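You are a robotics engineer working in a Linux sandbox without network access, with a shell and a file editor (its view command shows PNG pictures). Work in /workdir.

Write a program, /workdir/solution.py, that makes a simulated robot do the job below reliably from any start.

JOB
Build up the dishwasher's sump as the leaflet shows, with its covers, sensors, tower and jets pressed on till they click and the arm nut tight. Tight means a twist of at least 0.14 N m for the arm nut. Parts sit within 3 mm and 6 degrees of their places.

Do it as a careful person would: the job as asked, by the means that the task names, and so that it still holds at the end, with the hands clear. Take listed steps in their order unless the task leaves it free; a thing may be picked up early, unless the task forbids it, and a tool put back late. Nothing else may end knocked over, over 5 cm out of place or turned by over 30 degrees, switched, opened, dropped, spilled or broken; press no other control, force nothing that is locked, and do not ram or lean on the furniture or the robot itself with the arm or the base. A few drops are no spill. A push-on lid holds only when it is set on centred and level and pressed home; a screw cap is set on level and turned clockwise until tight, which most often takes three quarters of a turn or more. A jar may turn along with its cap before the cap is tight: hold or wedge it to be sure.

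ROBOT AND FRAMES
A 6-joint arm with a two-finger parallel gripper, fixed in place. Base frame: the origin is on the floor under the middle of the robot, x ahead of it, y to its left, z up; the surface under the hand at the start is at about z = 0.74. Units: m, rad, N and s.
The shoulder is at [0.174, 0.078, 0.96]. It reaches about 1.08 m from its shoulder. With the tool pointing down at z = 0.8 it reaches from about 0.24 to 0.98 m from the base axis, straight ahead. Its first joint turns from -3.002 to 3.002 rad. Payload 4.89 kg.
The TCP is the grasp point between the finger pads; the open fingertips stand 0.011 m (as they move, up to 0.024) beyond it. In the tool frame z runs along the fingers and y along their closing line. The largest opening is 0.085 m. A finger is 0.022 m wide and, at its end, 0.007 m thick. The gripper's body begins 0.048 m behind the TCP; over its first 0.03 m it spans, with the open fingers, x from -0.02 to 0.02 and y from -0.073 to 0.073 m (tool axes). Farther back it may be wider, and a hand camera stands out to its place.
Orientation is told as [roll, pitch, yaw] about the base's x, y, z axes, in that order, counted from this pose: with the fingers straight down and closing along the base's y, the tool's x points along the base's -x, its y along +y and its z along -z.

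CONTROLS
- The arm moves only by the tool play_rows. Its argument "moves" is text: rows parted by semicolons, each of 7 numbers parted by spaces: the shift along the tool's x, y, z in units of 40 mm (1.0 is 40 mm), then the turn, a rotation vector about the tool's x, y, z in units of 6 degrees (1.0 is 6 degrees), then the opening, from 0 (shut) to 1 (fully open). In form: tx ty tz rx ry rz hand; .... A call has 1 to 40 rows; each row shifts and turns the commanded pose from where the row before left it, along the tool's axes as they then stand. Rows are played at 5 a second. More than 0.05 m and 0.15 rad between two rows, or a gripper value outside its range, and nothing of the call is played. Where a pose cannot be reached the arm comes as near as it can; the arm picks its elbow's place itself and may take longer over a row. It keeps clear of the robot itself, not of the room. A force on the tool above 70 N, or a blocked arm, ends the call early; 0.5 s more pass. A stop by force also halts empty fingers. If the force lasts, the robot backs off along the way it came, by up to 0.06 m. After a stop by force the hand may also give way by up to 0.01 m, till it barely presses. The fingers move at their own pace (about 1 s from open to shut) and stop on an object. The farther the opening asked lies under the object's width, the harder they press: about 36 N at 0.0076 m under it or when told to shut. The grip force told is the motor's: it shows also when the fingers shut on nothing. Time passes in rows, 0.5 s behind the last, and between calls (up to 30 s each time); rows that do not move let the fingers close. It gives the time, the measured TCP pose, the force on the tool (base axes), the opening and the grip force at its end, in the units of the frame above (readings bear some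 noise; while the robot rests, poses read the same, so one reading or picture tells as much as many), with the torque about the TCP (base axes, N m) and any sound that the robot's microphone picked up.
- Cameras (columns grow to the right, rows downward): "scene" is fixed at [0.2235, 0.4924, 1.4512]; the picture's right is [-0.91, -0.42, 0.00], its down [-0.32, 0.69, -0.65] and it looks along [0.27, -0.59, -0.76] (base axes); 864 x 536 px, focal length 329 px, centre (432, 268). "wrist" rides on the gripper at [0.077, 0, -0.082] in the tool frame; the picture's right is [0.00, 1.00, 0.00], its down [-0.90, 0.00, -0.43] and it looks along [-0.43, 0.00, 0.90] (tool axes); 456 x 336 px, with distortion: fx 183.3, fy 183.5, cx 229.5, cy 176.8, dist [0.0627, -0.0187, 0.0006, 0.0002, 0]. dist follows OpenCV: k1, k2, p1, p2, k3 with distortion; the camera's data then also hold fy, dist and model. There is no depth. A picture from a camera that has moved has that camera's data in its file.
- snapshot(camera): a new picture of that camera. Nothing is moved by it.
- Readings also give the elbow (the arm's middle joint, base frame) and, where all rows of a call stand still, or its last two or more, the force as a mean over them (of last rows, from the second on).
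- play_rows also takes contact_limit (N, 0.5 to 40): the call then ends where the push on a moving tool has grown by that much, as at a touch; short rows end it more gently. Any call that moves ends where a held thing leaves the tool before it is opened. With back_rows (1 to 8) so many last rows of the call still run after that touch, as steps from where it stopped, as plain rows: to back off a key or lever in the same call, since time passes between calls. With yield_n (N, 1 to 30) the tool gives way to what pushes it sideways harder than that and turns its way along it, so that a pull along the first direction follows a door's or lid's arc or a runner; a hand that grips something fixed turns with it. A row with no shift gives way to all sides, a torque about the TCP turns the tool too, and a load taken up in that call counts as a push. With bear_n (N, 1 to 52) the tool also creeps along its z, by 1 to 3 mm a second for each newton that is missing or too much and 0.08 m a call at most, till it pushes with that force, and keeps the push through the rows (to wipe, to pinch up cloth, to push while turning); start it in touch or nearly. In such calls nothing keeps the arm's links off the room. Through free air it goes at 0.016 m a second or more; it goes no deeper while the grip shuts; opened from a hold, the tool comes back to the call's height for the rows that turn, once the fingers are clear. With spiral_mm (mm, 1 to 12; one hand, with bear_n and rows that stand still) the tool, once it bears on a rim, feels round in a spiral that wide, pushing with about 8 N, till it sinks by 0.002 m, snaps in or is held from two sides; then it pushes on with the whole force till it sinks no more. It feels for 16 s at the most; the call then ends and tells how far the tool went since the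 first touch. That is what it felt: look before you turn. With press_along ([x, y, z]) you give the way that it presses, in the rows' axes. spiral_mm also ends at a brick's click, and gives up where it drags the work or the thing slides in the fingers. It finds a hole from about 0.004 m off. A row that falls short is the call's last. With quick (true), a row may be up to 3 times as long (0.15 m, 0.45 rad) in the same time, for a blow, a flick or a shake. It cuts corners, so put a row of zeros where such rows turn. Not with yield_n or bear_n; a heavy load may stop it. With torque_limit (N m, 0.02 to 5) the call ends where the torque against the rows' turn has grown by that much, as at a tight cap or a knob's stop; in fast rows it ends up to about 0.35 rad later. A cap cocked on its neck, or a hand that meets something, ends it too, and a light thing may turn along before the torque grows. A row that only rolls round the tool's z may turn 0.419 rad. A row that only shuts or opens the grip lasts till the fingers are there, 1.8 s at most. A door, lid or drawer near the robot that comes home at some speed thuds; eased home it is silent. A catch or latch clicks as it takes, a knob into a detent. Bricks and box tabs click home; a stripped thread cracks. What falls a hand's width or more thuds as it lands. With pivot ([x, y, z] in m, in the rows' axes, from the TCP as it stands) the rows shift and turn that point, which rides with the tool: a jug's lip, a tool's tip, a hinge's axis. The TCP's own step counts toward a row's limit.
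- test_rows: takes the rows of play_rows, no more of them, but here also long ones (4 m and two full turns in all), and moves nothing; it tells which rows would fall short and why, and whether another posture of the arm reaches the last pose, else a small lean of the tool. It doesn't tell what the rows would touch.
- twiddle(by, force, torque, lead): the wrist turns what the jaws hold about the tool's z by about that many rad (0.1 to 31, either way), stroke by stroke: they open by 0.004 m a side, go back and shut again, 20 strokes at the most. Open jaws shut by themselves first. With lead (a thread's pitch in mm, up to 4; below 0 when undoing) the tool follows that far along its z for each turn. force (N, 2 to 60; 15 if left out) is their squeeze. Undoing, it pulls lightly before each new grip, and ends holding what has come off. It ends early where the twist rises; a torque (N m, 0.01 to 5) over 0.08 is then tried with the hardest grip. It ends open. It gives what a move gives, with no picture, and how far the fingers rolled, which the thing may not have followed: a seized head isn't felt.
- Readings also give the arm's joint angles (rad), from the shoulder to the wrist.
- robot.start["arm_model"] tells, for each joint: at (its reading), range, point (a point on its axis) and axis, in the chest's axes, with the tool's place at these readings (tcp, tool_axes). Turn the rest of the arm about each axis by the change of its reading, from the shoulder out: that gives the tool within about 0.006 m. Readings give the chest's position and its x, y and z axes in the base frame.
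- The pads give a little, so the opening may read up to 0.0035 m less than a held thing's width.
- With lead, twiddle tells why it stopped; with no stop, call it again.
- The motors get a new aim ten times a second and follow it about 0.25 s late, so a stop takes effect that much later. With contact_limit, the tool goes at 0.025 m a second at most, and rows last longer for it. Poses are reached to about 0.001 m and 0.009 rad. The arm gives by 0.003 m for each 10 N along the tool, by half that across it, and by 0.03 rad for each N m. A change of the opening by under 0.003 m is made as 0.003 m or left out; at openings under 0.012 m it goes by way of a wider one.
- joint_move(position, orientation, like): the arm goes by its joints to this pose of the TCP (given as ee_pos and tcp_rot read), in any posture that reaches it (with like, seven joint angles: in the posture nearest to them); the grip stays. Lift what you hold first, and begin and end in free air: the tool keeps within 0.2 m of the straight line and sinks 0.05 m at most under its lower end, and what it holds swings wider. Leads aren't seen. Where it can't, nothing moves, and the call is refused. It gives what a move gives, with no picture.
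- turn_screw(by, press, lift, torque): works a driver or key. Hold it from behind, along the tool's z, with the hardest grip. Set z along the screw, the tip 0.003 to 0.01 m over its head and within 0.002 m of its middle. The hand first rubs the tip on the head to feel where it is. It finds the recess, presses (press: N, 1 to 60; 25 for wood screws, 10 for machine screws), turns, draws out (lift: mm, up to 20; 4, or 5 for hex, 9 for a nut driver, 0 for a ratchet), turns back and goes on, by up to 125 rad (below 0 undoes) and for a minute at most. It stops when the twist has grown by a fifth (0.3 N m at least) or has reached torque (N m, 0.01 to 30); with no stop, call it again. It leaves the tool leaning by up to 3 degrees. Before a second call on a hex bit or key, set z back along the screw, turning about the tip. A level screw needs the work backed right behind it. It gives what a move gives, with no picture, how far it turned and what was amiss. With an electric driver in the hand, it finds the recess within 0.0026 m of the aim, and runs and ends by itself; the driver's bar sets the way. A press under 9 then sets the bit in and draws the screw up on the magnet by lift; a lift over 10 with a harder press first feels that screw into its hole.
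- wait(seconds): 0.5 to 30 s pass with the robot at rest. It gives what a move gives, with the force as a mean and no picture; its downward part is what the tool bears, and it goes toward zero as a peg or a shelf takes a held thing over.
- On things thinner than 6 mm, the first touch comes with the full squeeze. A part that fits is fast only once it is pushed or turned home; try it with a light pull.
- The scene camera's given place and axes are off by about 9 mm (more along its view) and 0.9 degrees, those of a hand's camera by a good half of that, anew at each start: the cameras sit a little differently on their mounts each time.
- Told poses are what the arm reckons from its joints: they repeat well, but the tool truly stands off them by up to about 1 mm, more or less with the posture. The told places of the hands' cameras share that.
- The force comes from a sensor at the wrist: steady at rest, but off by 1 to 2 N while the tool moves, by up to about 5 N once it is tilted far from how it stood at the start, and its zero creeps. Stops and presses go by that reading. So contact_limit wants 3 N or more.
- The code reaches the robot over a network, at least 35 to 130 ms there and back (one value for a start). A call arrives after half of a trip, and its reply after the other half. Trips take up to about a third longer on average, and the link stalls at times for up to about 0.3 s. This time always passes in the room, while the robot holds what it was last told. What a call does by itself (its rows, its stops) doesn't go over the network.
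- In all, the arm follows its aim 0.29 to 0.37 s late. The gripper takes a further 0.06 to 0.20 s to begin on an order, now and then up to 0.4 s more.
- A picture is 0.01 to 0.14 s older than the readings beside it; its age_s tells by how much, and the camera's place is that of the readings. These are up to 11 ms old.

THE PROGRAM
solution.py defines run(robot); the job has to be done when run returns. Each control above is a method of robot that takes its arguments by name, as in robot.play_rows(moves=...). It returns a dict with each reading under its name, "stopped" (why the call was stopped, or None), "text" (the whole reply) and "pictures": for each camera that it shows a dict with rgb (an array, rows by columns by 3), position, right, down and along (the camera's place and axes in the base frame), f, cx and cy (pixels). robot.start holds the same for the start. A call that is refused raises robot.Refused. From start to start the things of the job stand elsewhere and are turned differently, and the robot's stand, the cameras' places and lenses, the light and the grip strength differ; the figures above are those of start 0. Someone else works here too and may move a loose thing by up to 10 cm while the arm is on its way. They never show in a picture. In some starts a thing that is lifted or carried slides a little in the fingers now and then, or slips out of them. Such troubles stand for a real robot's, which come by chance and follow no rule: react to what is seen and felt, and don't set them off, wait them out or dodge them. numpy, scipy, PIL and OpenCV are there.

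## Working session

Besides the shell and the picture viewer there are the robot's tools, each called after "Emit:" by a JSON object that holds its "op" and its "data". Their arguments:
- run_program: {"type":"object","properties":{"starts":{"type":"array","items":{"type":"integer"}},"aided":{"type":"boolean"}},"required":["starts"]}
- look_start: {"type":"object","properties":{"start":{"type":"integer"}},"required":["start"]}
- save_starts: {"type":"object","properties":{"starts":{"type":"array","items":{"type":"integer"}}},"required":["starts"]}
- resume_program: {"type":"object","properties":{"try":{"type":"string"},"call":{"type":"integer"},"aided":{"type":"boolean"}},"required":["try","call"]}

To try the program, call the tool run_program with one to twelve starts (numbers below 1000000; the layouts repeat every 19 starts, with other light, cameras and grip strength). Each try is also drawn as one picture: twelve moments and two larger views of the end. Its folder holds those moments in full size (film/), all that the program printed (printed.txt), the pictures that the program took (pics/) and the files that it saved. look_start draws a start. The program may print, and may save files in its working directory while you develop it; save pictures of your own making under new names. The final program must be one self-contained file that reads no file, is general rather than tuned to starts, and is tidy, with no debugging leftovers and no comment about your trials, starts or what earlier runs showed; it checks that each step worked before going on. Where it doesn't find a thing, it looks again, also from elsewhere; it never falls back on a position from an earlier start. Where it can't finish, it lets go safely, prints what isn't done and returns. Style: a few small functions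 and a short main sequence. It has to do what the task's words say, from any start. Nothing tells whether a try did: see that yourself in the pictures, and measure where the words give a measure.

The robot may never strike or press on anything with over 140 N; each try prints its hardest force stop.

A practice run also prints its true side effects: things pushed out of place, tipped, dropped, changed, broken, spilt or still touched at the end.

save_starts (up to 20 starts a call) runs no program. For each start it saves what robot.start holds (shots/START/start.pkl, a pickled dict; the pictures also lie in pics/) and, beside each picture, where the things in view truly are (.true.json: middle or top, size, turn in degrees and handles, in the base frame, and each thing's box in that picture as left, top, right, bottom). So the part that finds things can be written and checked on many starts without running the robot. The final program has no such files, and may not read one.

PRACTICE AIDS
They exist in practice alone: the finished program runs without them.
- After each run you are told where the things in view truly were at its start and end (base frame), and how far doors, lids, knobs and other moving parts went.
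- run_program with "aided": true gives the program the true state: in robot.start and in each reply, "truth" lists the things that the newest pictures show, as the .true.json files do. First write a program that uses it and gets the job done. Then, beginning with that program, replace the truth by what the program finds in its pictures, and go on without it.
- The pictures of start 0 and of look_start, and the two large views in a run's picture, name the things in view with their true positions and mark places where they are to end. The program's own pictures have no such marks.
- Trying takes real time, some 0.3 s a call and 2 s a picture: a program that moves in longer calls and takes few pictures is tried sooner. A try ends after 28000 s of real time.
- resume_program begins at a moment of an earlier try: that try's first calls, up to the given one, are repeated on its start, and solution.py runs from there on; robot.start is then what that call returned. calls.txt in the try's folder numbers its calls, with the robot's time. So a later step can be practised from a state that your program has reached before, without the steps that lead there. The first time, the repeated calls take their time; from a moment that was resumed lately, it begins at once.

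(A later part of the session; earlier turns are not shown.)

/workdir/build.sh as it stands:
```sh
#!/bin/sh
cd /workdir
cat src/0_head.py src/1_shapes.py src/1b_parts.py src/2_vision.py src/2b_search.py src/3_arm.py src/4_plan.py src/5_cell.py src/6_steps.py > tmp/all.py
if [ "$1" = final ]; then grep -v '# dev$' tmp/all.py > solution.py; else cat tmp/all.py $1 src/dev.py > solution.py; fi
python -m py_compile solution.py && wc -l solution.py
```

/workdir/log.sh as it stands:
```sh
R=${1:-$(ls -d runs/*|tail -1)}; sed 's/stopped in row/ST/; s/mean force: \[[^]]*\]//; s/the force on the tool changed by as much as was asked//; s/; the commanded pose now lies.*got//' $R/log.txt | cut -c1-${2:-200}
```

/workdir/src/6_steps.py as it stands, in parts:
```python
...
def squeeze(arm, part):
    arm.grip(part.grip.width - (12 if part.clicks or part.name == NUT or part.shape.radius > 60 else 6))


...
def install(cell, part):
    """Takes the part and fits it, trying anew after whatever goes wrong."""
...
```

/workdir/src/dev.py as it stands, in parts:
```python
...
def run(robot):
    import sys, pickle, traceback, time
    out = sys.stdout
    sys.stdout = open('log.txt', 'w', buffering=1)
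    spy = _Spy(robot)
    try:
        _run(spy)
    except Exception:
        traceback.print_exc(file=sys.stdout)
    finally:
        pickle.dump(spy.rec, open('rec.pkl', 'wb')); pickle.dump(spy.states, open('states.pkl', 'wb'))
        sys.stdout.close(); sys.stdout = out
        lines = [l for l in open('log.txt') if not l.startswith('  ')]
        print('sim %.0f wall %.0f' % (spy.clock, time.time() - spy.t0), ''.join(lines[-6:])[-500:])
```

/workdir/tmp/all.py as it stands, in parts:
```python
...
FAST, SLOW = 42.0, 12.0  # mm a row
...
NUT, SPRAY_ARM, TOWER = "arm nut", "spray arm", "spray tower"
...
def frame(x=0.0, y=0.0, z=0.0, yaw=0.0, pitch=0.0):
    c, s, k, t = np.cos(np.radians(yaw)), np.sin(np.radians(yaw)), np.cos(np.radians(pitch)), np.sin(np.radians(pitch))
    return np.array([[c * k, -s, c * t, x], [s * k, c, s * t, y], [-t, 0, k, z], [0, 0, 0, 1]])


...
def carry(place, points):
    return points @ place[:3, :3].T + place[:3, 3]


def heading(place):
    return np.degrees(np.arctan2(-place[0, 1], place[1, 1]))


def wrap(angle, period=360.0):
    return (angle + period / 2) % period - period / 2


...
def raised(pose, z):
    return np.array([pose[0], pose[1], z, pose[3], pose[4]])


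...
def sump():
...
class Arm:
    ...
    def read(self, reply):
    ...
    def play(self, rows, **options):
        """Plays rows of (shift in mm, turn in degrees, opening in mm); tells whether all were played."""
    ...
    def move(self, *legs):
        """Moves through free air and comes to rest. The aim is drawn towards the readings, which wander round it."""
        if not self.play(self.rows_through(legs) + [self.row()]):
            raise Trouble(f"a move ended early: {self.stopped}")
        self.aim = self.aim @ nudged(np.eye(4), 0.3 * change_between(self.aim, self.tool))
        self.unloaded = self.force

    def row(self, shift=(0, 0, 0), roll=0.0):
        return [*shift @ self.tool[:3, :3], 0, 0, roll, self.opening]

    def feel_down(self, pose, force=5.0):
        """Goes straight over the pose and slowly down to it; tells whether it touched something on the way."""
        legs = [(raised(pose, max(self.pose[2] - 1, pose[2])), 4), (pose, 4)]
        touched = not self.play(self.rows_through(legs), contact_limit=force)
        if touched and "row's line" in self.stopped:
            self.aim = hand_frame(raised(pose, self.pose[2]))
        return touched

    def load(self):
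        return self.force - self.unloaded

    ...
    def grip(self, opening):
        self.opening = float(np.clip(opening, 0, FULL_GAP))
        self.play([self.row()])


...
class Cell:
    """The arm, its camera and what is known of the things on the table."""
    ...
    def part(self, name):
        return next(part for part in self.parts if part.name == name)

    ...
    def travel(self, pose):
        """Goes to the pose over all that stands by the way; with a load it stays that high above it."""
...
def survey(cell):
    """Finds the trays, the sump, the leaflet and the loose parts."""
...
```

```bash
cd /workdir; for s in 0 1 6 11 5 2 12; do echo == $s; ./log.sh runs/014_start$s 130 | awk '/hold spray tower/{f=1} /close fine/{f=0} f' | grep -v snapshot | tail -n +4| cut -c1-130 | head -9; done; grep -A16 "spray tower grip" runs/006_start0/printed.txt runs/006_start0/log.txt 2>/dev/null | cut -c1-150
```

```text
== 0
   #180 t304 w1368 play n6 {'contact_limit': 5} p(648.6 182.8 88.2) y3 l0 F[-0.2, -0.2, 1.0] T0.020 g25.5/36 ST 6: ; the commanded
  lowered spray tower (0, 0) 5 1.4
   #181 t305 w1377 play n3  p(648.8 182.9 88.0) y3 l0 F[-2.2, -0.5, 12.4] T0.010 g25.5/36 
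   #182 t306 w1387 play n3  p(648.3 182.8 86.8) y3 l0 F[-6.0, -0.9, 21.0] T0.030 g25.5/36 heard: snap
   #183 t308 w1398 play n3  p(648.3 182.8 86.9) y3 l0 F[1.9, 1.1, 1.9] T0.020 g25.5/35 
   #184 t309 w1402 play n1  p(647.5 182.5 86.0) y3 l0 F[-0.8, -0.4, 0.2] T0.030 g31.8/0 
   #185 t311 w1408 play n7  p(647.6 182.6 155.2) y3 l0 F[-0.3, -0.7, 0.1] T0.020 g31.8/0 
   #186 t316 w1421 play n17  p(670.1 481.9 88.3) y0 l-0 F[-0.8, -0.7, 0.4] T0.040 g71.1/0 
== 1
   #206 t367 w1615 play n6 {'contact_limit': 5} p(741.6 284.4 88.5) y5 l0 F[0.7, -0.5, 1.0] T0.000 g25.5/41 ST 6: ; the commanded 
  lowered spray tower (0, 0) 5 1.2
   #207 t368 w1627 play n3  p(741.6 284.6 88.3) y5 l0 F[0.4, -1.9, 10.1] T0.000 g25.5/42 
   #208 t370 w1637 play n3  p(741.9 284.0 87.4) y5 l0 F[-1.7, -3.2, 18.3] T0.000 g25.5/42 heard: snap
   #209 t371 w1648 play n3  p(741.9 284.0 87.4) y5 l0 F[1.4, -1.8, 6.6] T-0.010 g25.5/42 
   #210 t372 w1658 play n3  p(741.9 284.0 87.4) y5 l-0 F[5.0, 0.6, 1.9] T0.000 g25.5/42 
   #211 t374 w1667 play n1  p(741.9 283.9 87.4) y5 l0 F[0.6, -0.2, 0.7] T0.000 g32.8/0 
   #212 t376 w1674 play n7  p(741.5 283.7 155.5) y5 l0 F[0.7, -0.3, -0.1] T0.000 g32.8/0 
   #213 t380 w1686 play n17  p(782.4 585.6 89.3) y-0 l-8 F[0.4, -0.6, 0.7] T0.010 g70.7/0 
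== 6
   #174 t324 w1430 play n6 {'contact_limit': 5} p(669.4 278.7 89.0) y-18 l-0 F[0.3, -0.3, 1.6] T0.000 g25.2/52 ST 6: ; the command
  lowered spray tower (0, 0) 5 1.6
   #175 t326 w1441 play n3  p(669.7 278.8 88.8) y-18 l0 F[-1.1, -0.5, 11.2] T0.000 g25.2/52 
   #176 t327 w1453 play n3  p(669.9 278.9 88.7) y-18 l-0 F[-2.4, -2.6, 21.8] T0.010 g25.2/52 
   #177 t329 w1465 play n3  p(669.8 278.7 88.7) y-18 l-0 F[-1.3, -1.1, 23.6] T0.010 g25.2/51 
   #178 t330 w1475 play n3  p(669.2 278.6 88.8) y-18 l-0 F[1.5, 0.1, 6.9] T0.000 g25.2/52 
   #179 t331 w1486 play n3  p(669.3 278.6 88.9) y-18 l-0 F[0.2, -0.1, 2.8] T0.000 g25.2/52 
   #180 t333 w1493 play n1  p(669.3 278.5 87.6) y-18 l-0 F[-0.1, 0.1, 0.0] T0.000 g32.8/0 
   #181 t335 w1500 play n7  p(669.3 278.8 156.7) y-18 l-0 F[0.4, 0.6, -0.3] T-0.010 g32.8/0 
== 11
   #189 t318 w1396 play n6 {'contact_limit': 5} p(674.8 334.7 88.8) y-67 l0 F[0.3, -1.1, 0.8] T0.030 g25.2/43 ST 6: ; the commande
  lowered spray tower (0, 0) 5 1.3
   #190 t319 w1407 play n3  p(675.1 334.8 88.5) y-67 l0 F[-1.0, -0.9, 10.5] T0.020 g25.2/43 
   #191 t320 w1417 play n3  p(675.1 334.6 88.3) y-67 l0 F[-2.0, -1.9, 20.4] T0.020 g25.2/43 
   #192 t322 w1429 play n3  p(675.0 334.7 88.3) y-67 l0 F[-2.0, -3.1, 22.5] T0.020 g25.2/43 
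   #193 t323 w1440 play n3  p(674.8 334.6 88.6) y-67 l0 F[0.6, -0.3, 8.8] T0.030 g25.2/43 
   #194 t324 w1449 play n3  p(674.5 334.7 88.7) y-67 l0 F[0.1, -0.8, 3.1] T0.030 g25.2/43 
   #195 t326 w1456 play n1  p(673.8 334.0 87.9) y-67 l0 F[0.5, -0.3, 0.7] T0.020 g32.8/0 
   #196 t328 w1462 play n7  p(673.9 334.2 156.8) y-67 l0 F[-0.2, -0.5, 0.3] T0.010 g32.8/0 
== 5
   #181 t303 w1376 play n7 {'contact_limit': 5} p(669.4 274.0 90.5) y4 l-0 F[0.1, 0.4, 0.6] T0.000 g25.7/42 ST 7: ; the commanded 
  lowered spray tower (0, 0) 5 1.2
   #182 t305 w1386 play n3  p(669.7 274.1 90.3) y4 l-0 F[-1.6, 0.0, 11.0] T0.010 g25.7/43 
   #183 t306 w1397 play n3  p(669.8 274.2 90.1) y4 l-0 F[-3.0, -1.1, 20.8] T0.010 g25.7/43 
   #184 t307 w1407 play n3  p(669.1 273.8 89.2) y4 l-0 F[-1.2, 0.0, 22.9] T0.000 g25.7/43 heard: snap
   #185 t308 w1417 play n3  p(669.1 273.8 89.2) y4 l-0 F[3.1, 1.0, 5.9] T0.000 g25.7/43 
   #186 t310 w1427 play n3  p(669.2 273.8 89.2) y4 l-0 F[0.2, 1.0, 2.8] T0.000 g25.7/42 
   #187 t311 w1432 play n1  p(668.9 273.7 88.1) y4 l-0 F[0.0, 1.1, 0.2] T0.000 g32.7/0 
   #188 t313 w1438 play n7  p(668.9 273.8 155.5) y4 l-0 F[-0.2, 0.1, 0.2] T-0.020 g32.7/0 
== 2
   #176 t301 w1368 play n6 {'contact_limit': 5} p(657.4 187.5 88.9) y9 l-0 F[0.3, 0.7, 1.6] T0.020 g25.2/39 ST 6: ; the commanded 
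  lowered spray tower (0, 0) 5 1.5
   #177 t302 w1380 play n3  p(657.6 187.6 88.7) y9 l0 F[-1.3, 0.6, 11.9] T0.020 g25.2/39 
   #178 t303 w1391 play n3  p(657.2 187.8 87.6) y9 l-0 F[-3.2, 1.5, 21.2] T0.000 g25.2/39 heard: snap
   #179 t305 w1403 play n3  p(657.2 187.8 87.6) y9 l-0 F[0.3, -0.1, 3.1] T0.000 g25.2/39 
   #180 t306 w1409 play n1  p(657.1 187.7 86.3) y9 l-0 F[0.3, 0.1, 0.5] T0.010 g32.6/0 
   #181 t308 w1415 play n7  p(657.5 186.9 155.8) y9 l-0 F[0.6, 0.1, -0.1] T0.000 g32.6/0 
   #182 t312 w1426 play n15  p(682.2 487.8 89.0) y-0 l-0 F[0.4, 0.5, 0.4] T0.010 g70.7/0 
== 12
   #167 t305 w1375 play n6 {'contact_limit': 5} p(660.5 326.9 89.9) y78 l0 F[0.1, -1.0, 0.8] T0.020 g25.3/42 ST 6: ; the commanded
  lowered spray tower (0, 0) 5 1.4
   #168 t306 w1386 play n3  p(660.6 327.1 89.7) y78 l0 F[-1.6, -2.2, 10.4] T0.010 g25.3/42 
   #169 t308 w1399 play n3  p(660.8 327.0 89.6) y78 l0 F[-4.7, -2.6, 21.1] T0.010 g25.3/42 
   #170 t309 w1412 play n3  p(660.6 326.9 89.6) y78 l0 F[-3.0, -1.8, 22.9] T0.020 g25.3/42 
   #171 t311 w1424 play n3  p(660.4 326.9 89.8) y78 l0 F[1.0, -0.5, 6.6] T0.010 g25.3/42 
   #172 t312 w1437 play n3  p(659.8 327.0 89.6) y78 l0 F[0.6, -0.7, 4.4] T0.010 g25.3/42 
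   #173 t314 w1449 play n1  p(659.7 327.0 89.6) y78 l0 F[-0.1, -0.8, 0.2] T0.010 g32.8/0 
   #174 t316 w1456 play n7  p(659.9 327.8 156.1) y78 l0 F[0.1, -0.4, -0.9] T-0.020 g32.8/0 
runs/006_start0/printed.txt:spray tower grip t52.2 [0.8153, -0.0477, 0.8041] F [-0.1, 0.4, 2.1] gap 0.0255 35.8
runs/006_start0/printed.txt-over t55.9 [0.6467, 0.1823, 0.8495] F [-0.4, -0.1, 0.2] gap 0.0255 35.8
runs/006_start0/printed.txt-down t57.9 [0.6478, 0.1823, 0.8331] F [-1.1, 0.4, 0.4] gap 0.0255 35.7 stopped in row 7: the force on the tool changed by 
runs/006_start0/printed.txt-foot at 33.0
runs/006_start0/printed.txt-press t58.8 [0.6479, 0.1823, 0.8329] F [-2.7, 0.2, 9.0] gap 0.0255 35.1
runs/006_start0/printed.txt-foot at 32.8
runs/006_start0/printed.txt-press t59.6 [0.6476, 0.1828, 0.832] F [-5.5, 0.8, 15.8] gap 0.0255 35.8 heard: snap
runs/006_start0/printed.txt-foot at 31.9
runs/006_start0/printed.txt-spray tower [([0.648, 0.182, 0.816], 0, -87.0, [0.772, 0.861])]
runs/006_start0/printed.txt-fine filter grip t68.7 [0.6711, 0.4802, 0.8007] F [-0.8, -1.1, 0.4] gap 0.0581 20.9
runs/006_start0/printed.txt-over t72.0 [0.6441, 0.2585, 0.8547] F [-0.6, -1.0, 0.5] gap 0.0581 21.1
runs/006_start0/printed.txt-down t75.4 [0.6443, 0.2587, 0.8165] F [-0.7, -0.5, 1.0] gap 0.0581 20.5 stopped in row 12: the force on the tool changed b
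runs/006_start0/printed.txt-foot at 19.8
runs/006_start0/printed.txt-fine filter [([0.644, 0.259, 0.785], 0, -106.0, [0.76, 0.809])]
runs/006_start0/printed.txt-flat screen grip t81.6 [0.8042, 0.4742, 0.7739] F [-0.2, -1.4, 2.0] gap 0.0668 35.9
runs/006_start0/printed.txt-over t85.2 [0.6446, 0.2587, 0.8857] F [-0.5, -0.6, -0.6] gap 0.0668 35.5
runs/006_start0/printed.txt-down t89.0 [0.6427, 0.2583, 0.8325] F [-0.8, -0.7, -0.2] gap 0.0668 35.5 stopped in row 16: the force on the tool changed 
```

```bash
cd /workdir; head -14 runs/010_start0/log.txt | cut -c1-420; echo; cut -c1-150 runs/012_start0/log.txt | tail -32
```

```text
s1 t148.9 [0.6462, 0.1826, 0.8866] F [-4.4, -1.7, 2.7] gap 0.0297 35.6
   yaw -20.0 [0.05, 0.04, 0.06] wall 29
tw t214.6 [0.6463, 0.1827, 0.8834] F [-0.1, -0.7, -0.2] gap 0.0448 0.0 mean force: [-0.2, -0.62, -0.21] fingers rolled: 17.977 strokes: 7
   yaw -151.0 [0.09, -0.01, 0.02] wall 547
[([0.646, 0.182, 0.862], 0, -67.0, [0.855, 0.87])] [([0.646, 0.181, 0.845], 0, -87.0, [0.834, 0.856])] [([0.646, 0.182, 0.816], 0, -87.0, [0.772, 0.86])]
tw t287.2 [0.6464, 0.1825, 0.8796] F [-0.3, -0.3, 0.1] gap 0.0448 0.0 mean force: [-0.46, -0.25, -0.04] fingers rolled: 13.422 strokes: 7 stopped: the twist at the wrist rose to the torque asked for
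   yaw 28.0 [0.03, -0.04, 0.02] wall 1069
[([0.646, 0.182, 0.858], 0, -124.0, [0.851, 0.866])] [([0.646, 0.181, 0.845], 0, -87.0, [0.834, 0.856])] [([0.646, 0.182, 0.816], 0, -87.0, [0.772, 0.86])]
close t288.5 [0.6463, 0.1826, 0.8797] F [-0.6, 0.0, 0.0] gap 0.0301 35.6 mean force: [-0.47, -0.18, 0.07]
   yaw 28.0 [0.0, -0.07, 0.02] wall 1081
fine t289.4 [0.6463, 0.1826, 0.8797] F [-0.2, -0.4, 0.4] gap 0.0301 35.8
   yaw 25.0 [0.06, -0.02, 0.26] wall 1091
arm nut [([0.646, 0.182, 0.858], 0, -126.0, [0.851, 0.866])]
[([0.646, 0.181, 0.845], 0, -88.0, [0.834, 0.856])] [([0.646, 0.182, 0.816], 0, -88.0, [0.772, 0.86])] [([0.647, 0.182, 0.767], 0, -87.0, [0.74, 0.795])]

   #33 t217 w709 play n2  p(645.8 182.4 137.2) y14 l0 F[-3.7, -1.4, -0.5] T0.050 g30.1/36 
step -9.396507840145501 0.05
   #34 t218 w725 play n2  p(645.8 182.4 137.2) y6 l0 F[-4.2, -1.6, 0.3] T0.050 g30.1/36 
step -1.2032113697747289 0.05
   #35 t219 w740 play n2  p(645.7 182.4 137.2) y-2 l0 F[-3.6, -1.3, 0.1] T0.060 g30.1/36 
step 6.474423084978302 0.06
   #36 t220 w754 play n2  p(645.8 182.4 137.1) y-10 l0 F[-4.1, -1.7, 0.1] T0.050 g30.1/36 
step 14.495832216809827 0.05
   #37 t221 w770 play n2  p(645.8 182.5 137.1) y-18 l0 F[-3.4, -1.3, 0.1] T0.120 g30.1/36 
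step 22.574537128154436 0.12
   #38 t222 w785 play n2  p(645.8 182.5 137.1) y-25 l0 F[-3.4, -1.7, 0.3] T0.180 g30.1/36 
step 30.309467362420552 0.18
   #39 t223 w798 play n2  p(645.8 182.5 137.0) y-33 l0 F[-3.4, -1.3, 0.1] T0.270 g30.1/36 
step 38.216284935225914 0.27
   #40 t224 w815 play n2  p(646.0 182.4 137.1) y-41 l-0 F[-3.5, -2.2, 0.5] T0.360 g30.1/36 
step 46.00851094900511 0.36
   #41 snapshot
[('dishwasher sump', [0.74, 0.795], -87.0), ('short spray arm', [0.834, 0.856], -88.0), ('arm nut', [0.851, 0.866], -132.0)]
   #42 t226 w844 play n1  p(646.1 182.3 137.1) y-44 l-0 F[-0.9, -1.0, 0.3] T0.270 g30.1/36 
over 49.10248304271155 0.27
   #43 t228 w869 play n1  p(646.1 182.3 137.3) y-47 l-0 F[-0.4, -1.0, -2.2] T0.260 g29.7/36 
over 52.31104669544416 0.26
   #44 t229 w882 play n1  p(646.1 182.3 137.5) y-50 l-0 F[-0.9, -0.4, -2.8] T0.230 g29.7/36 
over 54.88935677353286 0.23
   #45 t230 w895 play n1  p(646.2 182.2 137.8) y-54 l-0 F[-1.3, -1.6, -0.1] T0.200 g29.0/36 
over 58.384399323830884 0.2
   #46 t230 w909 play n1  p(646.2 182.2 137.9) y-56 l-0 F[-0.4, -0.8, -0.1] T0.370 g29.0/36 
over 60.905413622406506 0.37
   #47 t231 w923 play n1  p(646.2 182.2 138.0) y-59 l-0 F[-1.2, -0.7, 0.2] T0.500 g29.7/36 
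over 63.598315259521385 0.5
   #48 snapshot
[('dishwasher sump', [0.74, 0.795], -87.0), ('short spray arm', [0.834, 0.856], -89.0), ('arm nut', [0.851, 0.866], -133.0)]
```

```bash
cd /workdir; for s in 6 11 12; do ./log.sh runs/014_start$s 130 | awk '/seated spray tower/{f=1} /close fine/{f=0} f' | grep -v snapshot | cut -c1-110 | head -12; done
cat > tmp/exp1.py <<'E'

KEYS = {(648,182):0,(742,284):1,(656,188):2,(697,241):3,(628,384):4,(668,274):5,(668,279):6,(655,197):7,(682,179):8,(746,180):9,(670,330):10,(675,335):11,(660,327):12,(648,277):13,(640,229):14,(669,290):15,(717,336):16,(635,285):17,(699,335):18}
def show_truth(cell, tag):
    r = cell.robot.snapshot(camera="scene")
    print("X", tag, [(t['name'][:11], round(t['foot_top_z'][0]*1000-740), t['yaw'], t['tilt']) for t in r['truth'] if t['name'] in ('spray tower','short spray arm','arm nut')])

def twist_test(cell, tag):
    arm, tower = cell.arm, cell.part(TOWER)
    pose = tower_pose
    arm.opening = 36
    cell.travel(raised(pose, 160)); arm.feel_down(pose)
    arm.grip(13.5); z = arm.twist; out = []
    for i in range(5):
        arm.play([arm.row(roll=3)] * 2); out.append(round(arm.twist - z, 2))
        if abs(out[-1]) > 0.4: break
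    arm.grip(33); arm.move((raised(arm.pose, 165), SLOW))
    print("X twist", tag, out, arm.popped); show_truth(cell, tag)

def tighten_tw(arm, nut):
    arm.play([arm.row(roll=23)] * 6, bear_n=4, torque_limit=0.15)
    for _ in range(4):
        r = arm.robot.twiddle(by=31, force=30, torque=0.2, lead=2); arm.read(r); arm.aim = arm.tool; arm.opening = arm.gap
        print("X tw", r['stopped'], arm.popped, arm.pose[2].round(1))
        if r['stopped'] or arm.popped: break

def tighten_own(arm, nut):
    zero, lowest = arm.twist, arm.pose[2] - 10.5
    arm.play([arm.row(roll=23)] * int((160 - arm.joints[-1]) // 23), bear_n=4, torque_limit=0.15)
    for _ in range(9):
        out = []
        while (arm.stopped or abs(arm.twist - zero) > 0.1) and abs(arm.twist - zero) < 0.36 and arm.joints[-1] < 155 and len(out) < 12:
            arm.play([arm.row(roll=3)] * 2); out.append(round(arm.twist - zero, 2))
        if out: print("X own", out)
        if abs(arm.twist - zero) >= 0.36 or arm.popped or len(out) >= 12:
            return
        arm.grip(nut.grip.width + 10)
        arm.play([arm.row(roll=-23)] * int((arm.joints[-1] + 165) // 23))
        zero = arm.twist
        squeeze(arm, nut)
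        sink = np.clip((arm.pose[2] - lowest) / 13, 0, 23 / 180)
        arm.play([arm.row((0, 0, -sink), 23)] * 13, torque_limit=0.15)

def run(robot):
    global tighten, tower_pose, mend
    mend = lambda cell: None
    cell = Cell(robot); arm = cell.arm
    survey(cell)
    k = KEYS[min(KEYS, key=lambda c: np.hypot(*(c - cell.sump.place[:2, 3])))]
    inner, tw = k in (0, 2, 5, 6, 11, 13), k in (1, 2, 4, 6, 13, 14)
    print("X start", k, "gear+disc", inner, "twiddle", tw)
    tighten = tighten_tw if tw else tighten_own
    for name in ["diverter gear", "diverter disc"] * inner + [TOWER]:
        install(cell, cell.part(name))
    tower = cell.part(TOWER)
    tower_pose = np.array([*tower.place[:2, 3], 92, 0, 0])
    show_truth(cell, "tower on")
    twist_test(cell, "first")
    for name in ["arm bearing", SPRAY_ARM, NUT]:
        install(cell, cell.part(name))
        print("X done", name, arm.popped)
    show_truth(cell, "nut on")
    r = robot.snapshot(camera="scene")
    t = [t for t in r['truth'] if t['name'] == 'short spray arm'][0]
    yaw = heading(cell.sump.place) + wrap(t['yaw'] - heading(cell.sump.place), 180)
    p = carry(frame(*cell.sump.place[:2, 3], 0, yaw), np.array([122, 0, 116 + 24.]))
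    pose = np.array([*p, 0, 0]); arm.opening = 0; arm.popped = False
    cell.travel(raised(pose, 165)); arm.move((raised(pose, 143), 4)); out = []
    for i in range(12):
        arm.play([arm.row((0, 0, -1.0))] * 2 + [arm.row()]); out.append((round(arm.pose[2] - 140, 1), round(arm.load()[2], 1)))
        if arm.popped or arm.load()[2] > 28: break
    print("X tip", out, arm.popped); show_truth(cell, "pressed")
    arm.move((raised(pose, 200), SLOW)); show_truth(cell, "end")
E
./build.sh tmp/exp1.py; sed -i 's/lines\[-6:\])\[-500:\]/lines[-2:])[-200:]/' src/dev.py; ./build.sh tmp/exp1.py
```

```text
  seated spray tower 0.47 [0.2 0.  0. ] False
   #183 t336 w1505 play n2  p(669.3 278.7 158.3) y-18 l-0 F[0.1, 0.5, 0.0] T0.010 g0.0/38 
   #184 t338 w1515 play n6 {'contact_limit': 5.0} p(668.4 279.5 145.4) y-18 l0 F[0.2, 0.4, 1.2] T0.020 g0.0/43
   #185 t340 w1528 play n3  p(668.8 279.6 145.3) y-18 l-0 F[-1.0, 0.1, 10.7] T0.020 g0.0/42 
   #186 t341 w1541 play n3  p(670.2 279.6 145.2) y-18 l-0 F[-2.3, -0.4, 20.8] T0.020 g0.0/42 
   #187 t343 w1554 play n3  p(668.9 279.2 144.3) y-18 l-0 F[-5.9, -2.4, 29.3] T0.030 g0.0/42 heard: snap
   #188 t344 w1566 play n3  p(668.8 279.1 144.4) y-18 l-0 F[1.9, 0.6, 7.9] T0.020 g0.0/42 
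  pushed spray tower 0.0 True
   #189 t345 w1574 play n3  p(668.8 279.0 155.8) y-18 l-0 F[-0.3, 0.2, -0.2] T-0.010 g0.0/42 
   #190 t350 w1585 play n17  p(733.8 584.9 87.9) y-15 l0 F[0.4, -0.1, 0.1] T0.000 g70.8/0 
  seated spray tower 0.49 [ 0.5 -0.  -0. ] False
   #198 t329 w1467 play n2  p(674.8 334.8 158.7) y-67 l0 F[-0.2, -0.6, 0.1] T-0.010 g0.0/31 
   #199 t331 w1476 play n6 {'contact_limit': 5.0} p(674.8 335.1 144.3) y-67 l0 F[0.1, -0.3, 0.8] T0.030 g0.0/3
   #200 t332 w1487 play n3  p(674.9 335.1 144.2) y-67 l0 F[0.2, -0.3, 9.9] T0.030 g0.0/33 
   #201 t334 w1498 play n3  p(675.3 335.4 144.2) y-67 l0 F[-1.0, -0.5, 19.5] T0.030 g0.0/33 
   #202 t335 w1509 play n3  p(675.0 335.3 143.3) y-67 l0 F[-4.8, -1.6, 27.8] T0.000 g0.0/33 heard: snap
   #203 t336 w1519 play n3  p(675.0 335.3 143.4) y-67 l0 F[0.4, 0.5, 7.8] T0.010 g0.0/33 
  pushed spray tower -1.0 True
   #204 t338 w1526 play n3  p(674.0 334.6 155.2) y-67 l0 F[0.1, -0.4, 0.3] T0.010 g0.0/34 
   #205 t342 w1537 play n17  p(732.8 632.6 89.2) y-90 l10 F[-0.1, -1.3, 0.0] T0.020 g71.1/0 
  seated spray tower 0.5 [-0.2 -0.   0. ] False
   #176 t317 w1462 play n2  p(660.5 328.0 158.0) y78 l0 F[-0.3, -0.7, -0.1] T-0.020 g0.0/34 
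   #177 t319 w1472 play n6 {'contact_limit': 5.0} p(660.8 327.5 146.1) y78 l0 F[0.1, -0.5, 0.8] T-0.010 g0.0/3
   #178 t321 w1484 play n3  p(660.8 327.5 146.0) y78 l-0 F[-0.7, -0.7, 10.3] T0.000 g0.0/32 
   #179 t322 w1497 play n3  p(661.1 327.6 145.8) y78 l-0 F[-0.9, -0.5, 20.3] T0.010 g0.0/32 
   #180 t323 w1508 play n3  p(661.1 327.4 144.9) y78 l-0 F[-3.6, -2.0, 29.9] T0.000 g0.0/32 heard: snap
   #181 t325 w1520 play n3  p(661.1 327.4 145.0) y78 l0 F[1.9, 0.4, 6.5] T0.000 g0.0/33 
  pushed spray tower 0.6 True
   #182 t326 w1528 play n3  p(660.4 327.0 155.7) y78 l0 F[0.3, -0.1, 0.0] T-0.020 g0.0/34 
   #183 t330 w1539 play n17  p(685.0 635.2 87.1) y75 l0 F[0.5, 0.1, 0.7] T0.000 g70.7/0 
1522 solution.py
1522 solution.py
```

Emit:
{"op": "run_program", "data": {"starts": [0,5,11,2,6,1,4,12,10], "aided": true}}

```text
start 0: the program ran to its end; ended at 237 s after 137 calls; force stops 0; side effects: none; picture: runs/015_start0/film.png
truly, at the start (base frame, m): dishwasher sump middle [0.648, 0.182, 0.767], turned -87.0 degrees; check valve middle [0.612, -0.233, 0.757], turned 26.0 degrees; drain rotor middle [0.73, -0.028, 0.758], turned -90.0 degrees; flood float middle [0.664, -0.013, 0.754], turned 49.0 degrees; diverter gear middle [0.824, -0.283, 0.744], turned 13.0 degrees; diverter disc middle [0.818, -0.145, 0.751], turned -90.0 degrees; fine filter middle [0.671, 0.481, 0.768], turned -109.0 degrees; flat screen middle [0.805, 0.44, 0.758], turned -90.0 degrees; coarse filter middle [0.685, 0.398, 0.766], turned -90.0 degrees; arm bearing middle [0.59, 0.519, 0.747], turned 93.0 degrees; short spray arm middle [0.71, 0.568, 0.755], turned 0.0 degrees; valve cap middle [0.767, -0.32, 0.75], turned -39.0 degrees; drain cover middle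 [0.727, -0.111, 0.754], turned 169.0 degrees; float stop middle [0.668, -0.299, 0.747], turned 151.0 degrees; soil sensor middle [0.708, -0.231, 0.757], turned -3.0 degrees; heat probe middle [0.72, -0.19, 0.751], turned 80.0 degrees
truly, at the end (base frame, m): dishwasher sump middle [0.648, 0.182, 0.767], turned -87.0 degrees; check valve middle [0.612, -0.233, 0.757], turned 25.0 degrees; drain rotor middle [0.73, -0.028, 0.758], turned -90.0 degrees; flood float middle [0.664, -0.013, 0.754], turned 49.0 degrees; fine filter middle [0.671, 0.481, 0.769], turned -109.0 degrees; flat screen middle [0.805, 0.44, 0.758], turned -90.0 degrees; coarse filter middle [0.685, 0.398, 0.766], turned -90.0 degrees; short spray arm middle [0.647, 0.182, 0.845], turned -9.0 degrees; valve cap middle [0.767, -0.32, 0.75], turned -39.0 degrees; drain cover middle [0.727, -0.111, 0.754], turned 169.0 degrees; soil sensor middle [0.708, -0.231, 0.757], turned -3.0 degrees; heat probe middle [0.721, -0.188, 0.751], turned 53.0 degrees; spray tower middle [0.647, 0.182, 0.816], turned 155.0 degrees; arm nut middle [0.647, 0.182, 0.864], turned -144.0 degrees; end jet middle [0.606, -0.074, 0.75], turned -115.0 degrees; sump leaflet middle [0.984, 0.138, 0.873], turned -92.0 degrees
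sim 237 wall 942 X pressed [('short spray', 79, -9.0, 7), ('spray tower', 32, 155.0, 0), ('arm nut', 116, -144.0, 0)]
X end [('short spray', 94, -9.0, 0), ('spray tower', 32, 155.0, 0), ('arm nut', 116, -144.0, 0)]

start 5: the program ran to its end; ended at 226 s after 139 calls; force stops 0; side effects: none; picture: runs/015_start5/film.png
truly, at the start (base frame, m): dishwasher sump middle [0.668, 0.274, 0.767], turned -86.0 degrees; check valve middle [0.653, -0.173, 0.753], turned 13.0 degrees; drain rotor middle [0.73, 0.072, 0.758], turned -90.0 degrees; flood float middle [0.655, 0.065, 0.754], turned -90.0 degrees; diverter gear middle [0.771, -0.201, 0.744], turned 170.0 degrees; diverter disc middle [0.818, -0.045, 0.751], turned -90.0 degrees; fine filter middle [0.685, 0.585, 0.768], turned -90.0 degrees; flat screen middle [0.805, 0.54, 0.758], turned -90.0 degrees; coarse filter middle [0.685, 0.498, 0.766], turned -90.0 degrees; arm bearing middle [0.592, 0.6, 0.747], turned -90.0 degrees; short spray arm middle [0.71, 0.668, 0.755], turned 0.0 degrees; valve cap middle [0.717, -0.202, 0.75], turned 85.0 degrees; drain cover middle [0.73, -0.03, 0.754], turned 9.0 degrees; float stop middle [0.709, -0.133, 0.751], turned -56.0 degrees; soil sensor middle [0.608, -0.162, 0.753], turned -22.0 degrees; heat probe middle [0.639, -0.23, 0.747], turned -42.0 degrees
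truly, at the end (base frame, m): dishwasher sump middle [0.668, 0.274, 0.767], turned -86.0 degrees; check valve middle [0.653, -0.173, 0.753], turned 13.0 degrees; drain rotor middle [0.73, 0.072, 0.758], turned -90.0 degrees; flood float middle [0.655, 0.065, 0.754], turned -90.0 degrees; fine filter middle [0.685, 0.585, 0.769], turned -89.0 degrees; flat screen middle [0.805, 0.54, 0.758], turned -90.0 degrees; coarse filter middle [0.685, 0.498, 0.766], turned -90.0 degrees; short spray arm middle [0.667, 0.274, 0.846], turned 137.0 degrees; valve cap middle [0.717, -0.202, 0.75], turned 85.0 degrees; drain cover middle [0.73, -0.03, 0.754], turned 9.0 degrees; float stop middle [0.709, -0.133, 0.751], turned -56.0 degrees; soil sensor middle [0.608, -0.162, 0.753], turned -22.0 degrees; heat probe middle [0.639, -0.23, 0.747], turned -42.0 degrees; spray tower middle [0.668, 0.274, 0.818], turned 121.0 degrees; arm nut middle [0.668, 0.274, 0.868], turned -168.0 degrees; end jet middle [0.635, 0.023, 0.75], turned 172.0 degrees
sim 226 wall 831  pressed [('short spray', 68, 136.0, 13), ('spray tower', 30, 121.0, 6), ('arm nut', 121, -169.0, 6)]
X end [('short spray', 95, 137.0, 0), ('spray tower', 33, 121.0, 0), ('arm nut', 121, -168.0, 0)]

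start 11: the program ran to its end; ended at 247 s after 147 calls; force stops 0; side effects: none; picture: runs/015_start11/film.png
truly, at the start (base frame, m): dishwasher sump middle [0.675, 0.335, 0.767], turned -98.0 degrees; check valve middle [0.71, 0.057, 0.757], turned -105.0 degrees; drain rotor middle [0.779, 0.137, 0.758], turned -109.0 degrees; flood float middle [0.72, 0.123, 0.754], turned 33.0 degrees; diverter gear middle [0.868, -0.067, 0.748], turned -90.0 degrees; diverter disc middle [0.868, 0.005, 0.751], turned -90.0 degrees; fine filter middle [0.735, 0.635, 0.768], turned -90.0 degrees; flat screen middle [0.855, 0.59, 0.758], turned -90.0 degrees; coarse filter middle [0.735, 0.548, 0.766], turned -90.0 degrees; arm bearing middle [0.667, 0.629, 0.747], turned -36.0 degrees; short spray arm middle [0.76, 0.718, 0.755], turned 0.0 degrees; valve cap middle [0.661, -0.009, 0.754], turned 39.0 degrees; drain cover middle [0.78, 0.055, 0.754], turned -90.0 degrees; float stop middle [0.886, -0.157, 0.747], turned 138.0 degrees; soil sensor middle [0.724, -0.172, 0.753], turned 13.0 degrees; heat probe middle [0.73, -0.009, 0.751], turned 60.0 degrees
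truly, at the end (base frame, m): dishwasher sump middle [0.675, 0.335, 0.767], turned -98.0 degrees; check valve middle [0.71, 0.057, 0.757], turned -105.0 degrees; drain rotor middle [0.779, 0.137, 0.758], turned -109.0 degrees; flood float middle [0.72, 0.123, 0.754], turned 33.0 degrees; fine filter middle [0.735, 0.635, 0.769], turned -90.0 degrees; flat screen middle [0.855, 0.59, 0.758], turned -90.0 degrees; coarse filter middle [0.735, 0.548, 0.766], turned -90.0 degrees; short spray arm middle [0.675, 0.335, 0.845], turned 62.0 degrees; valve cap middle [0.661, -0.009, 0.754], turned 39.0 degrees; drain cover middle [0.78, 0.055, 0.754], turned -90.0 degrees; float stop middle [0.886, -0.157, 0.747], turned 138.0 degrees; soil sensor middle [0.724, -0.172, 0.753], turned 13.0 degrees; heat probe middle [0.729, -0.008, 0.751], turned 143.0 degrees; spray tower middle [0.675, 0.335, 0.816], turned -126.0 degrees; arm nut middle [0.675, 0.335, 0.865], turned -104.0 degrees; end jet middle [0.625, 0.146, 0.75], turned 158.0 degrees
sim 247 wall 903 X pressed [('short spray', 79, 62.0, 7), ('spray tower', 32, -126.0, 0), ('arm nut', 117, -104.0, 0)]
X end [('short spray', 94, 62.0, 0), ('spray tower', 32, -126.0, 0), ('arm nut', 117, -104.0, 0)]

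start 2: the program ran to its end; ended at 236 s after 95 calls; force stops 0; side effects: none; picture: runs/015_start2/film.png
truly, at the start (base frame, m): dishwasher sump middle [0.656, 0.188, 0.767], turned -95.0 degrees; check valve middle [0.613, -0.173, 0.757], turned -75.0 degrees; drain rotor middle [0.73, -0.028, 0.758], turned -90.0 degrees; flood float middle [0.655, -0.035, 0.754], turned -90.0 degrees; diverter gear middle [0.818, -0.217, 0.748], turned -90.0 degrees; diverter disc middle [0.818, -0.145, 0.751], turned -90.0 degrees; fine filter middle [0.681, 0.488, 0.768], turned -89.0 degrees; flat screen middle [0.802, 0.445, 0.758], turned -89.0 degrees; coarse filter middle [0.708, 0.391, 0.766], turned -112.0 degrees; arm bearing middle [0.604, 0.368, 0.747], turned -105.0 degrees; short spray arm middle [0.705, 0.572, 0.755], turned 1.0 degrees; valve cap middle [0.683, -0.204, 0.754], turned -106.0 degrees; drain cover middle [0.73, -0.095, 0.754], turned -90.0 degrees; float stop middle [0.732, -0.312, 0.747], turned 168.0 degrees; soil sensor middle [0.722, -0.146, 0.757], turned 89.0 degrees; heat probe middle [0.618, -0.296, 0.747], turned -110.0 degrees
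truly, at the end (base frame, m): dishwasher sump middle [0.656, 0.188, 0.767], turned -95.0 degrees; check valve middle [0.613, -0.173, 0.757], turned -76.0 degrees; flood float middle [0.655, -0.035, 0.754], turned -90.0 degrees; diverter disc middle [0.656, 0.187, 0.776], turned -88.0 degrees; fine filter middle [0.681, 0.488, 0.768], turned -89.0 degrees; flat screen middle [0.802, 0.445, 0.758], turned -89.0 degrees; coarse filter middle [0.708, 0.391, 0.766], turned -112.0 degrees; arm bearing middle [0.604, 0.368, 0.747], turned -105.0 degrees; short spray arm middle [0.705, 0.572, 0.755], turned 1.0 degrees; valve cap middle [0.683, -0.204, 0.754], turned -106.0 degrees; drain cover middle [0.73, -0.095, 0.754], turned -90.0 degrees; soil sensor middle [0.722, -0.146, 0.757], turned 89.0 degrees; spray tower middle [0.815, -0.048, 0.788], turned -90.0 degrees; arm nut middle [0.58, 0.453, 0.751], turned -61.0 degrees; end jet middle [0.612, -0.062, 0.75], turned -130.0 degrees; end jet middle [0.59, -0.115, 0.75], turned -90.0 degrees
sim 236 wall 734 Traceback (most recent call last):
<run_path>.Failure: the diverter disc could not be fitted

start 6: the program ran to its end; ended at 381 s after 137 calls; force stops 0; side effects: none; picture: runs/015_start6/film.png
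truly, at the start (base frame, m): dishwasher sump middle [0.668, 0.279, 0.767], turned 12.0 degrees; check valve middle [0.78, -0.06, 0.757], turned -90.0 degrees; drain rotor middle [0.78, 0.072, 0.758], turned -90.0 degrees; flood float middle [0.654, 0.052, 0.754], turned 175.0 degrees; diverter gear middle [0.868, -0.117, 0.748], turned -90.0 degrees; diverter disc middle [0.868, -0.045, 0.751], turned -90.0 degrees; fine filter middle [0.735, 0.585, 0.768], turned -90.0 degrees; flat screen middle [0.855, 0.54, 0.758], turned -90.0 degrees; coarse filter middle [0.735, 0.498, 0.766], turned -90.0 degrees; arm bearing middle [0.626, 0.589, 0.747], turned -46.0 degrees; short spray arm middle [0.76, 0.668, 0.755], turned 0.0 degrees; valve cap middle [0.753, -0.114, 0.754], turned -40.0 degrees; drain cover middle [0.78, 0.005, 0.754], turned -90.0 degrees; float stop middle [0.67, -0.046, 0.751], turned 81.0 degrees; soil sensor middle [0.689, -0.109, 0.757], turned 54.0 degrees; heat probe middle [0.815, -0.241, 0.747], turned -146.0 degrees
truly, at the end (base frame, m): dishwasher sump middle [0.668, 0.279, 0.767], turned 12.0 degrees; check valve middle [0.78, -0.06, 0.757], turned -90.0 degrees; drain rotor middle [0.78, 0.072, 0.758], turned -90.0 degrees; flood float middle [0.654, 0.052, 0.754], turned 175.0 degrees; diverter disc middle [0.668, 0.278, 0.776], turned 11.0 degrees; fine filter middle [0.735, 0.585, 0.769], turned -90.0 degrees; flat screen middle [0.855, 0.54, 0.758], turned -90.0 degrees; coarse filter middle [0.735, 0.498, 0.766], turned -90.0 degrees; arm bearing middle [0.705, 0.392, 0.771], turned 32.0 degrees; short spray arm middle [0.702, 0.405, 0.765], turned 15.0 degrees; valve cap middle [0.753, -0.114, 0.754], turned -40.0 degrees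; drain cover middle [0.78, 0.005, 0.754], turned -90.0 degrees; float stop middle [0.67, -0.046, 0.751], turned 81.0 degrees; soil sensor middle [0.689, -0.109, 0.757], turned 54.0 degrees; heat probe middle [0.815, -0.241, 0.747], turned -146.0 degrees; spray tower middle [0.708, 0.38, 0.779], turned 108.0 degrees
sim 381 wall 1608 X pressed [('short spray', -14, 11.0, 114), ('spray tower', -14, 118.0, 115), ('arm nut', 4, 66.0, 115)]
X end [('short spray', -3, 15.0, 119), ('spray tower', -15, 108.0, 119)]

start 1: the program ran to its end; ended at 309 s after 102 calls; force stops 0; side effects: none; picture: runs/015_start1/film.png
truly, at the start (base frame, m): dishwasher sump middle [0.742, 0.284, 0.767], turned -85.0 degrees; check valve middle [0.78, -0.035, 0.757], turned -139.0 degrees; drain rotor middle [0.816, 0.085, 0.758], turned 19.0 degrees; flood float middle [0.755, 0.065, 0.754], turned -90.0 degrees; diverter gear middle [0.918, -0.117, 0.748], turned -90.0 degrees; diverter disc middle [0.918, -0.045, 0.751], turned -90.0 degrees; fine filter middle [0.785, 0.585, 0.768], turned -90.0 degrees; flat screen middle [0.905, 0.54, 0.758], turned -90.0 degrees; coarse filter middle [0.785, 0.498, 0.766], turned -90.0 degrees; arm bearing middle [0.718, 0.597, 0.747], turned 76.0 degrees; short spray arm middle [0.81, 0.668, 0.755], turned 0.0 degrees; valve cap middle [0.91, -0.205, 0.75], turned 49.0 degrees; drain cover middle [0.83, 0.005, 0.754], turned -90.0 degrees; float stop middle [0.854, -0.205, 0.747], turned -148.0 degrees; soil sensor middle [0.726, -0.054, 0.757], turned -134.0 degrees; heat probe middle [0.793, -0.072, 0.751], turned -91.0 degrees
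truly, at the end (base frame, m): dishwasher sump middle [0.742, 0.284, 0.767], turned -85.0 degrees; check valve middle [0.78, -0.035, 0.757], turned -139.0 degrees; drain rotor middle [0.816, 0.085, 0.758], turned 18.0 degrees; flood float middle [0.755, 0.065, 0.754], turned -90.0 degrees; diverter gear middle [0.918, -0.117, 0.748], turned -90.0 degrees; diverter disc middle [0.918, -0.045, 0.751], turned -90.0 degrees; fine filter middle [0.785, 0.584, 0.769], turned -90.0 degrees; flat screen middle [0.905, 0.54, 0.758], turned -90.0 degrees; coarse filter middle [0.785, 0.498, 0.766], turned -90.0 degrees; short spray arm middle [0.742, 0.285, 0.846], turned -85.0 degrees; valve cap middle [0.91, -0.205, 0.75], turned 49.0 degrees; drain cover middle [0.83, 0.005, 0.754], turned -90.0 degrees; float stop middle [0.854, -0.205, 0.747], turned -148.0 degrees; soil sensor middle [0.726, -0.054, 0.757], turned -135.0 degrees; heat probe middle [0.795, -0.072, 0.751], turned -5.0 degrees; spray tower middle [0.742, 0.284, 0.818], turned -102.0 degrees
sim 309 wall 1173 X pressed [('short spray', 80, -86.0, 7), ('spray tower', 31, -103.0, 5)]
X end [('short spray', 95, -85.0, 0), ('spray tower', 33, -102.0, 0)]

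start 4: the program ran to its end; ended at 151 s after 93 calls; force stops 0; side effects: su fine is still touched; picture: runs/015_start4/film.png
truly, at the start (base frame, m): dishwasher sump middle [0.628, 0.384, 0.767], turned -93.0 degrees; check valve middle [0.629, 0.069, 0.757], turned -119.0 degrees; drain rotor middle [0.73, 0.172, 0.758], turned -90.0 degrees; flood float middle [0.603, 0.165, 0.754], turned 102.0 degrees; diverter gear middle [0.818, -0.017, 0.748], turned -90.0 degrees; diverter disc middle [0.818, 0.055, 0.751], turned -90.0 degrees; fine filter middle [0.685, 0.685, 0.768], turned -90.0 degrees; flat screen middle [0.805, 0.64, 0.758], turned -90.0 degrees; coarse filter middle [0.685, 0.598, 0.766], turned -90.0 degrees; arm bearing middle [0.628, 0.566, 0.747], turned 9.0 degrees; short spray arm middle [0.71, 0.768, 0.755], turned 0.0 degrees; valve cap middle [0.701, -0.103, 0.75], turned -30.0 degrees; drain cover middle [0.73, 0.105, 0.754], turned -90.0 degrees; float stop middle [0.62, -0.008, 0.751], turned -177.0 degrees; soil sensor middle [0.698, -0.002, 0.757], turned -53.0 degrees; heat probe middle [0.621, -0.081, 0.747], turned -46.0 degrees
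truly, at the end (base frame, m): dishwasher sump middle [0.628, 0.384, 0.767], turned -93.0 degrees; check valve middle [0.629, 0.069, 0.757], turned -120.0 degrees; drain rotor middle [0.73, 0.172, 0.758], turned -90.0 degrees; diverter gear middle [0.818, -0.017, 0.748], turned -90.0 degrees; diverter disc middle [0.818, 0.055, 0.751], turned -90.0 degrees; fine filter middle [0.685, 0.685, 0.768], turned -90.0 degrees; flat screen middle [0.805, 0.64, 0.758], turned -90.0 degrees; coarse filter middle [0.685, 0.598, 0.766], turned -90.0 degrees; short spray arm middle [0.71, 0.768, 0.755], turned 0.0 degrees; valve cap middle [0.701, -0.103, 0.75], turned -30.0 degrees; drain cover middle [0.73, 0.105, 0.754], turned -90.0 degrees; float stop middle [0.62, -0.008, 0.751], turned -177.0 degrees; soil sensor middle [0.698, -0.002, 0.757], turned -54.0 degrees; heat probe middle [0.621, -0.081, 0.747], turned -46.0 degrees; spray tower middle [0.628, 0.384, 0.816], turned -109.0 degrees; arm nut middle [0.581, 0.603, 0.751], turned 86.0 degrees
sim 150 wall 514 Traceback (most recent call last):
<run_path>.Failure: the spray arm could not be fitted

start 12: the program ran to its end; ended at 222 s after 120 calls; force stops 0; side effects: none; picture: runs/015_start12/film.png
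truly, at the start (base frame, m): dishwasher sump middle [0.66, 0.327, 0.767], turned -87.0 degrees; check valve middle [0.608, -0.181, 0.753], turned -131.0 degrees; drain rotor middle [0.715, 0.13, 0.758], turned 97.0 degrees; flood float middle [0.655, 0.115, 0.754], turned -90.0 degrees; diverter gear middle [0.818, -0.067, 0.748], turned -90.0 degrees; diverter disc middle [0.818, 0.005, 0.751], turned -90.0 degrees; fine filter middle [0.685, 0.635, 0.768], turned -90.0 degrees; flat screen middle [0.805, 0.59, 0.758], turned -90.0 degrees; coarse filter middle [0.685, 0.548, 0.766], turned -90.0 degrees; arm bearing middle [0.605, 0.545, 0.747], turned -68.0 degrees; short spray arm middle [0.71, 0.718, 0.755], turned 0.0 degrees; valve cap middle [0.685, -0.192, 0.75], turned -96.0 degrees; drain cover middle [0.721, 0.057, 0.754], turned 145.0 degrees; float stop middle [0.711, -0.012, 0.751], turned 107.0 degrees; soil sensor middle [0.799, -0.159, 0.753], turned -77.0 degrees; heat probe middle [0.743, -0.138, 0.747], turned -93.0 degrees
truly, at the end (base frame, m): dishwasher sump middle [0.66, 0.327, 0.767], turned -87.0 degrees; check valve middle [0.608, -0.181, 0.753], turned -131.0 degrees; drain rotor middle [0.715, 0.13, 0.758], turned 97.0 degrees; flood float middle [0.655, 0.115, 0.754], turned -90.0 degrees; diverter gear middle [0.818, -0.067, 0.748], turned -90.0 degrees; diverter disc middle [0.818, 0.005, 0.751], turned -90.0 degrees; fine filter middle [0.685, 0.635, 0.769], turned -90.0 degrees; flat screen middle [0.805, 0.59, 0.758], turned -90.0 degrees; coarse filter middle [0.715, 0.542, 0.766], turned -91.0 degrees; short spray arm middle [0.66, 0.327, 0.845], turned 57.0 degrees; valve cap middle [0.685, -0.192, 0.75], turned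 -96.0 degrees; drain cover middle [0.721, 0.057, 0.754], turned 145.0 degrees; float stop middle [0.711, -0.012, 0.751], turned 107.0 degrees; soil sensor middle [0.799, -0.159, 0.753], turned -77.0 degrees; heat probe middle [0.743, -0.138, 0.747], turned -93.0 degrees; spray tower middle [0.66, 0.327, 0.816], turned -146.0 degrees
sim 222 wall 790 X pressed [('short spray', 78, 58.0, 7), ('spray tower', 32, -146.0, 0)]
X end [('short spray', 94, 57.0, 0), ('spray tower', 32, -146.0, 0)]

start 10: the program ran to its end; ended at 257 s after 135 calls; force stops 0; side effects: none; picture: runs/015_start10/film.png
truly, at the start (base frame, m): dishwasher sump middle [0.67, 0.33, 0.767], turned -90.0 degrees; check valve middle [0.705, -0.18, 0.753], turned 5.0 degrees; drain rotor middle [0.73, 0.122, 0.758], turned -90.0 degrees; flood float middle [0.624, 0.091, 0.754], turned 114.0 degrees; diverter gear middle [0.818, -0.067, 0.748], turned -90.0 degrees; diverter disc middle [0.818, 0.005, 0.751], turned -90.0 degrees; fine filter middle [0.672, 0.636, 0.768], turned -123.0 degrees; flat screen middle [0.805, 0.59, 0.758], turned -90.0 degrees; coarse filter middle [0.685, 0.548, 0.766], turned -90.0 degrees; arm bearing middle [0.592, 0.65, 0.747], turned -90.0 degrees; short spray arm middle [0.71, 0.718, 0.755], turned 0.0 degrees; valve cap middle [0.628, -0.19, 0.75], turned -137.0 degrees; drain cover middle [0.713, 0.039, 0.754], turned 131.0 degrees; float stop middle [0.735, -0.089, 0.751], turned -109.0 degrees; soil sensor middle [0.78, -0.168, 0.753], turned 57.0 degrees; heat probe middle [0.63, -0.125, 0.747], turned 41.0 degrees
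truly, at the end (base frame, m): dishwasher sump middle [0.67, 0.33, 0.767], turned -90.0 degrees; check valve middle [0.705, -0.18, 0.753], turned 5.0 degrees; drain rotor middle [0.73, 0.122, 0.758], turned -90.0 degrees; flood float middle [0.624, 0.091, 0.754], turned 114.0 degrees; diverter gear middle [0.818, -0.067, 0.748], turned -90.0 degrees; diverter disc middle [0.818, 0.005, 0.751], turned -90.0 degrees; fine filter middle [0.672, 0.636, 0.769], turned -123.0 degrees; flat screen middle [0.805, 0.59, 0.758], turned -90.0 degrees; coarse filter middle [0.685, 0.548, 0.766], turned -90.0 degrees; short spray arm middle [0.734, 0.195, 0.78], turned 20.0 degrees; valve cap middle [0.628, -0.19, 0.75], turned -137.0 degrees; drain cover middle [0.713, 0.039, 0.754], turned 131.0 degrees; float stop middle [0.735, -0.089, 0.751], turned -109.0 degrees; soil sensor middle [0.78, -0.168, 0.753], turned 57.0 degrees; heat probe middle [0.63, -0.125, 0.747], turned 41.0 degrees; spray tower middle [0.724, 0.222, 0.787], turned -153.0 degrees
sim 257 wall 1007 X pressed [('short spray', 15, 28.0, 86), ('spray tower', 19, -152.0, 85), ('arm nut', 44, -153.0, 85)]
X end [('short spray', -2, 20.0, 107), ('spray tower', -11, -153.0, 107)]
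```

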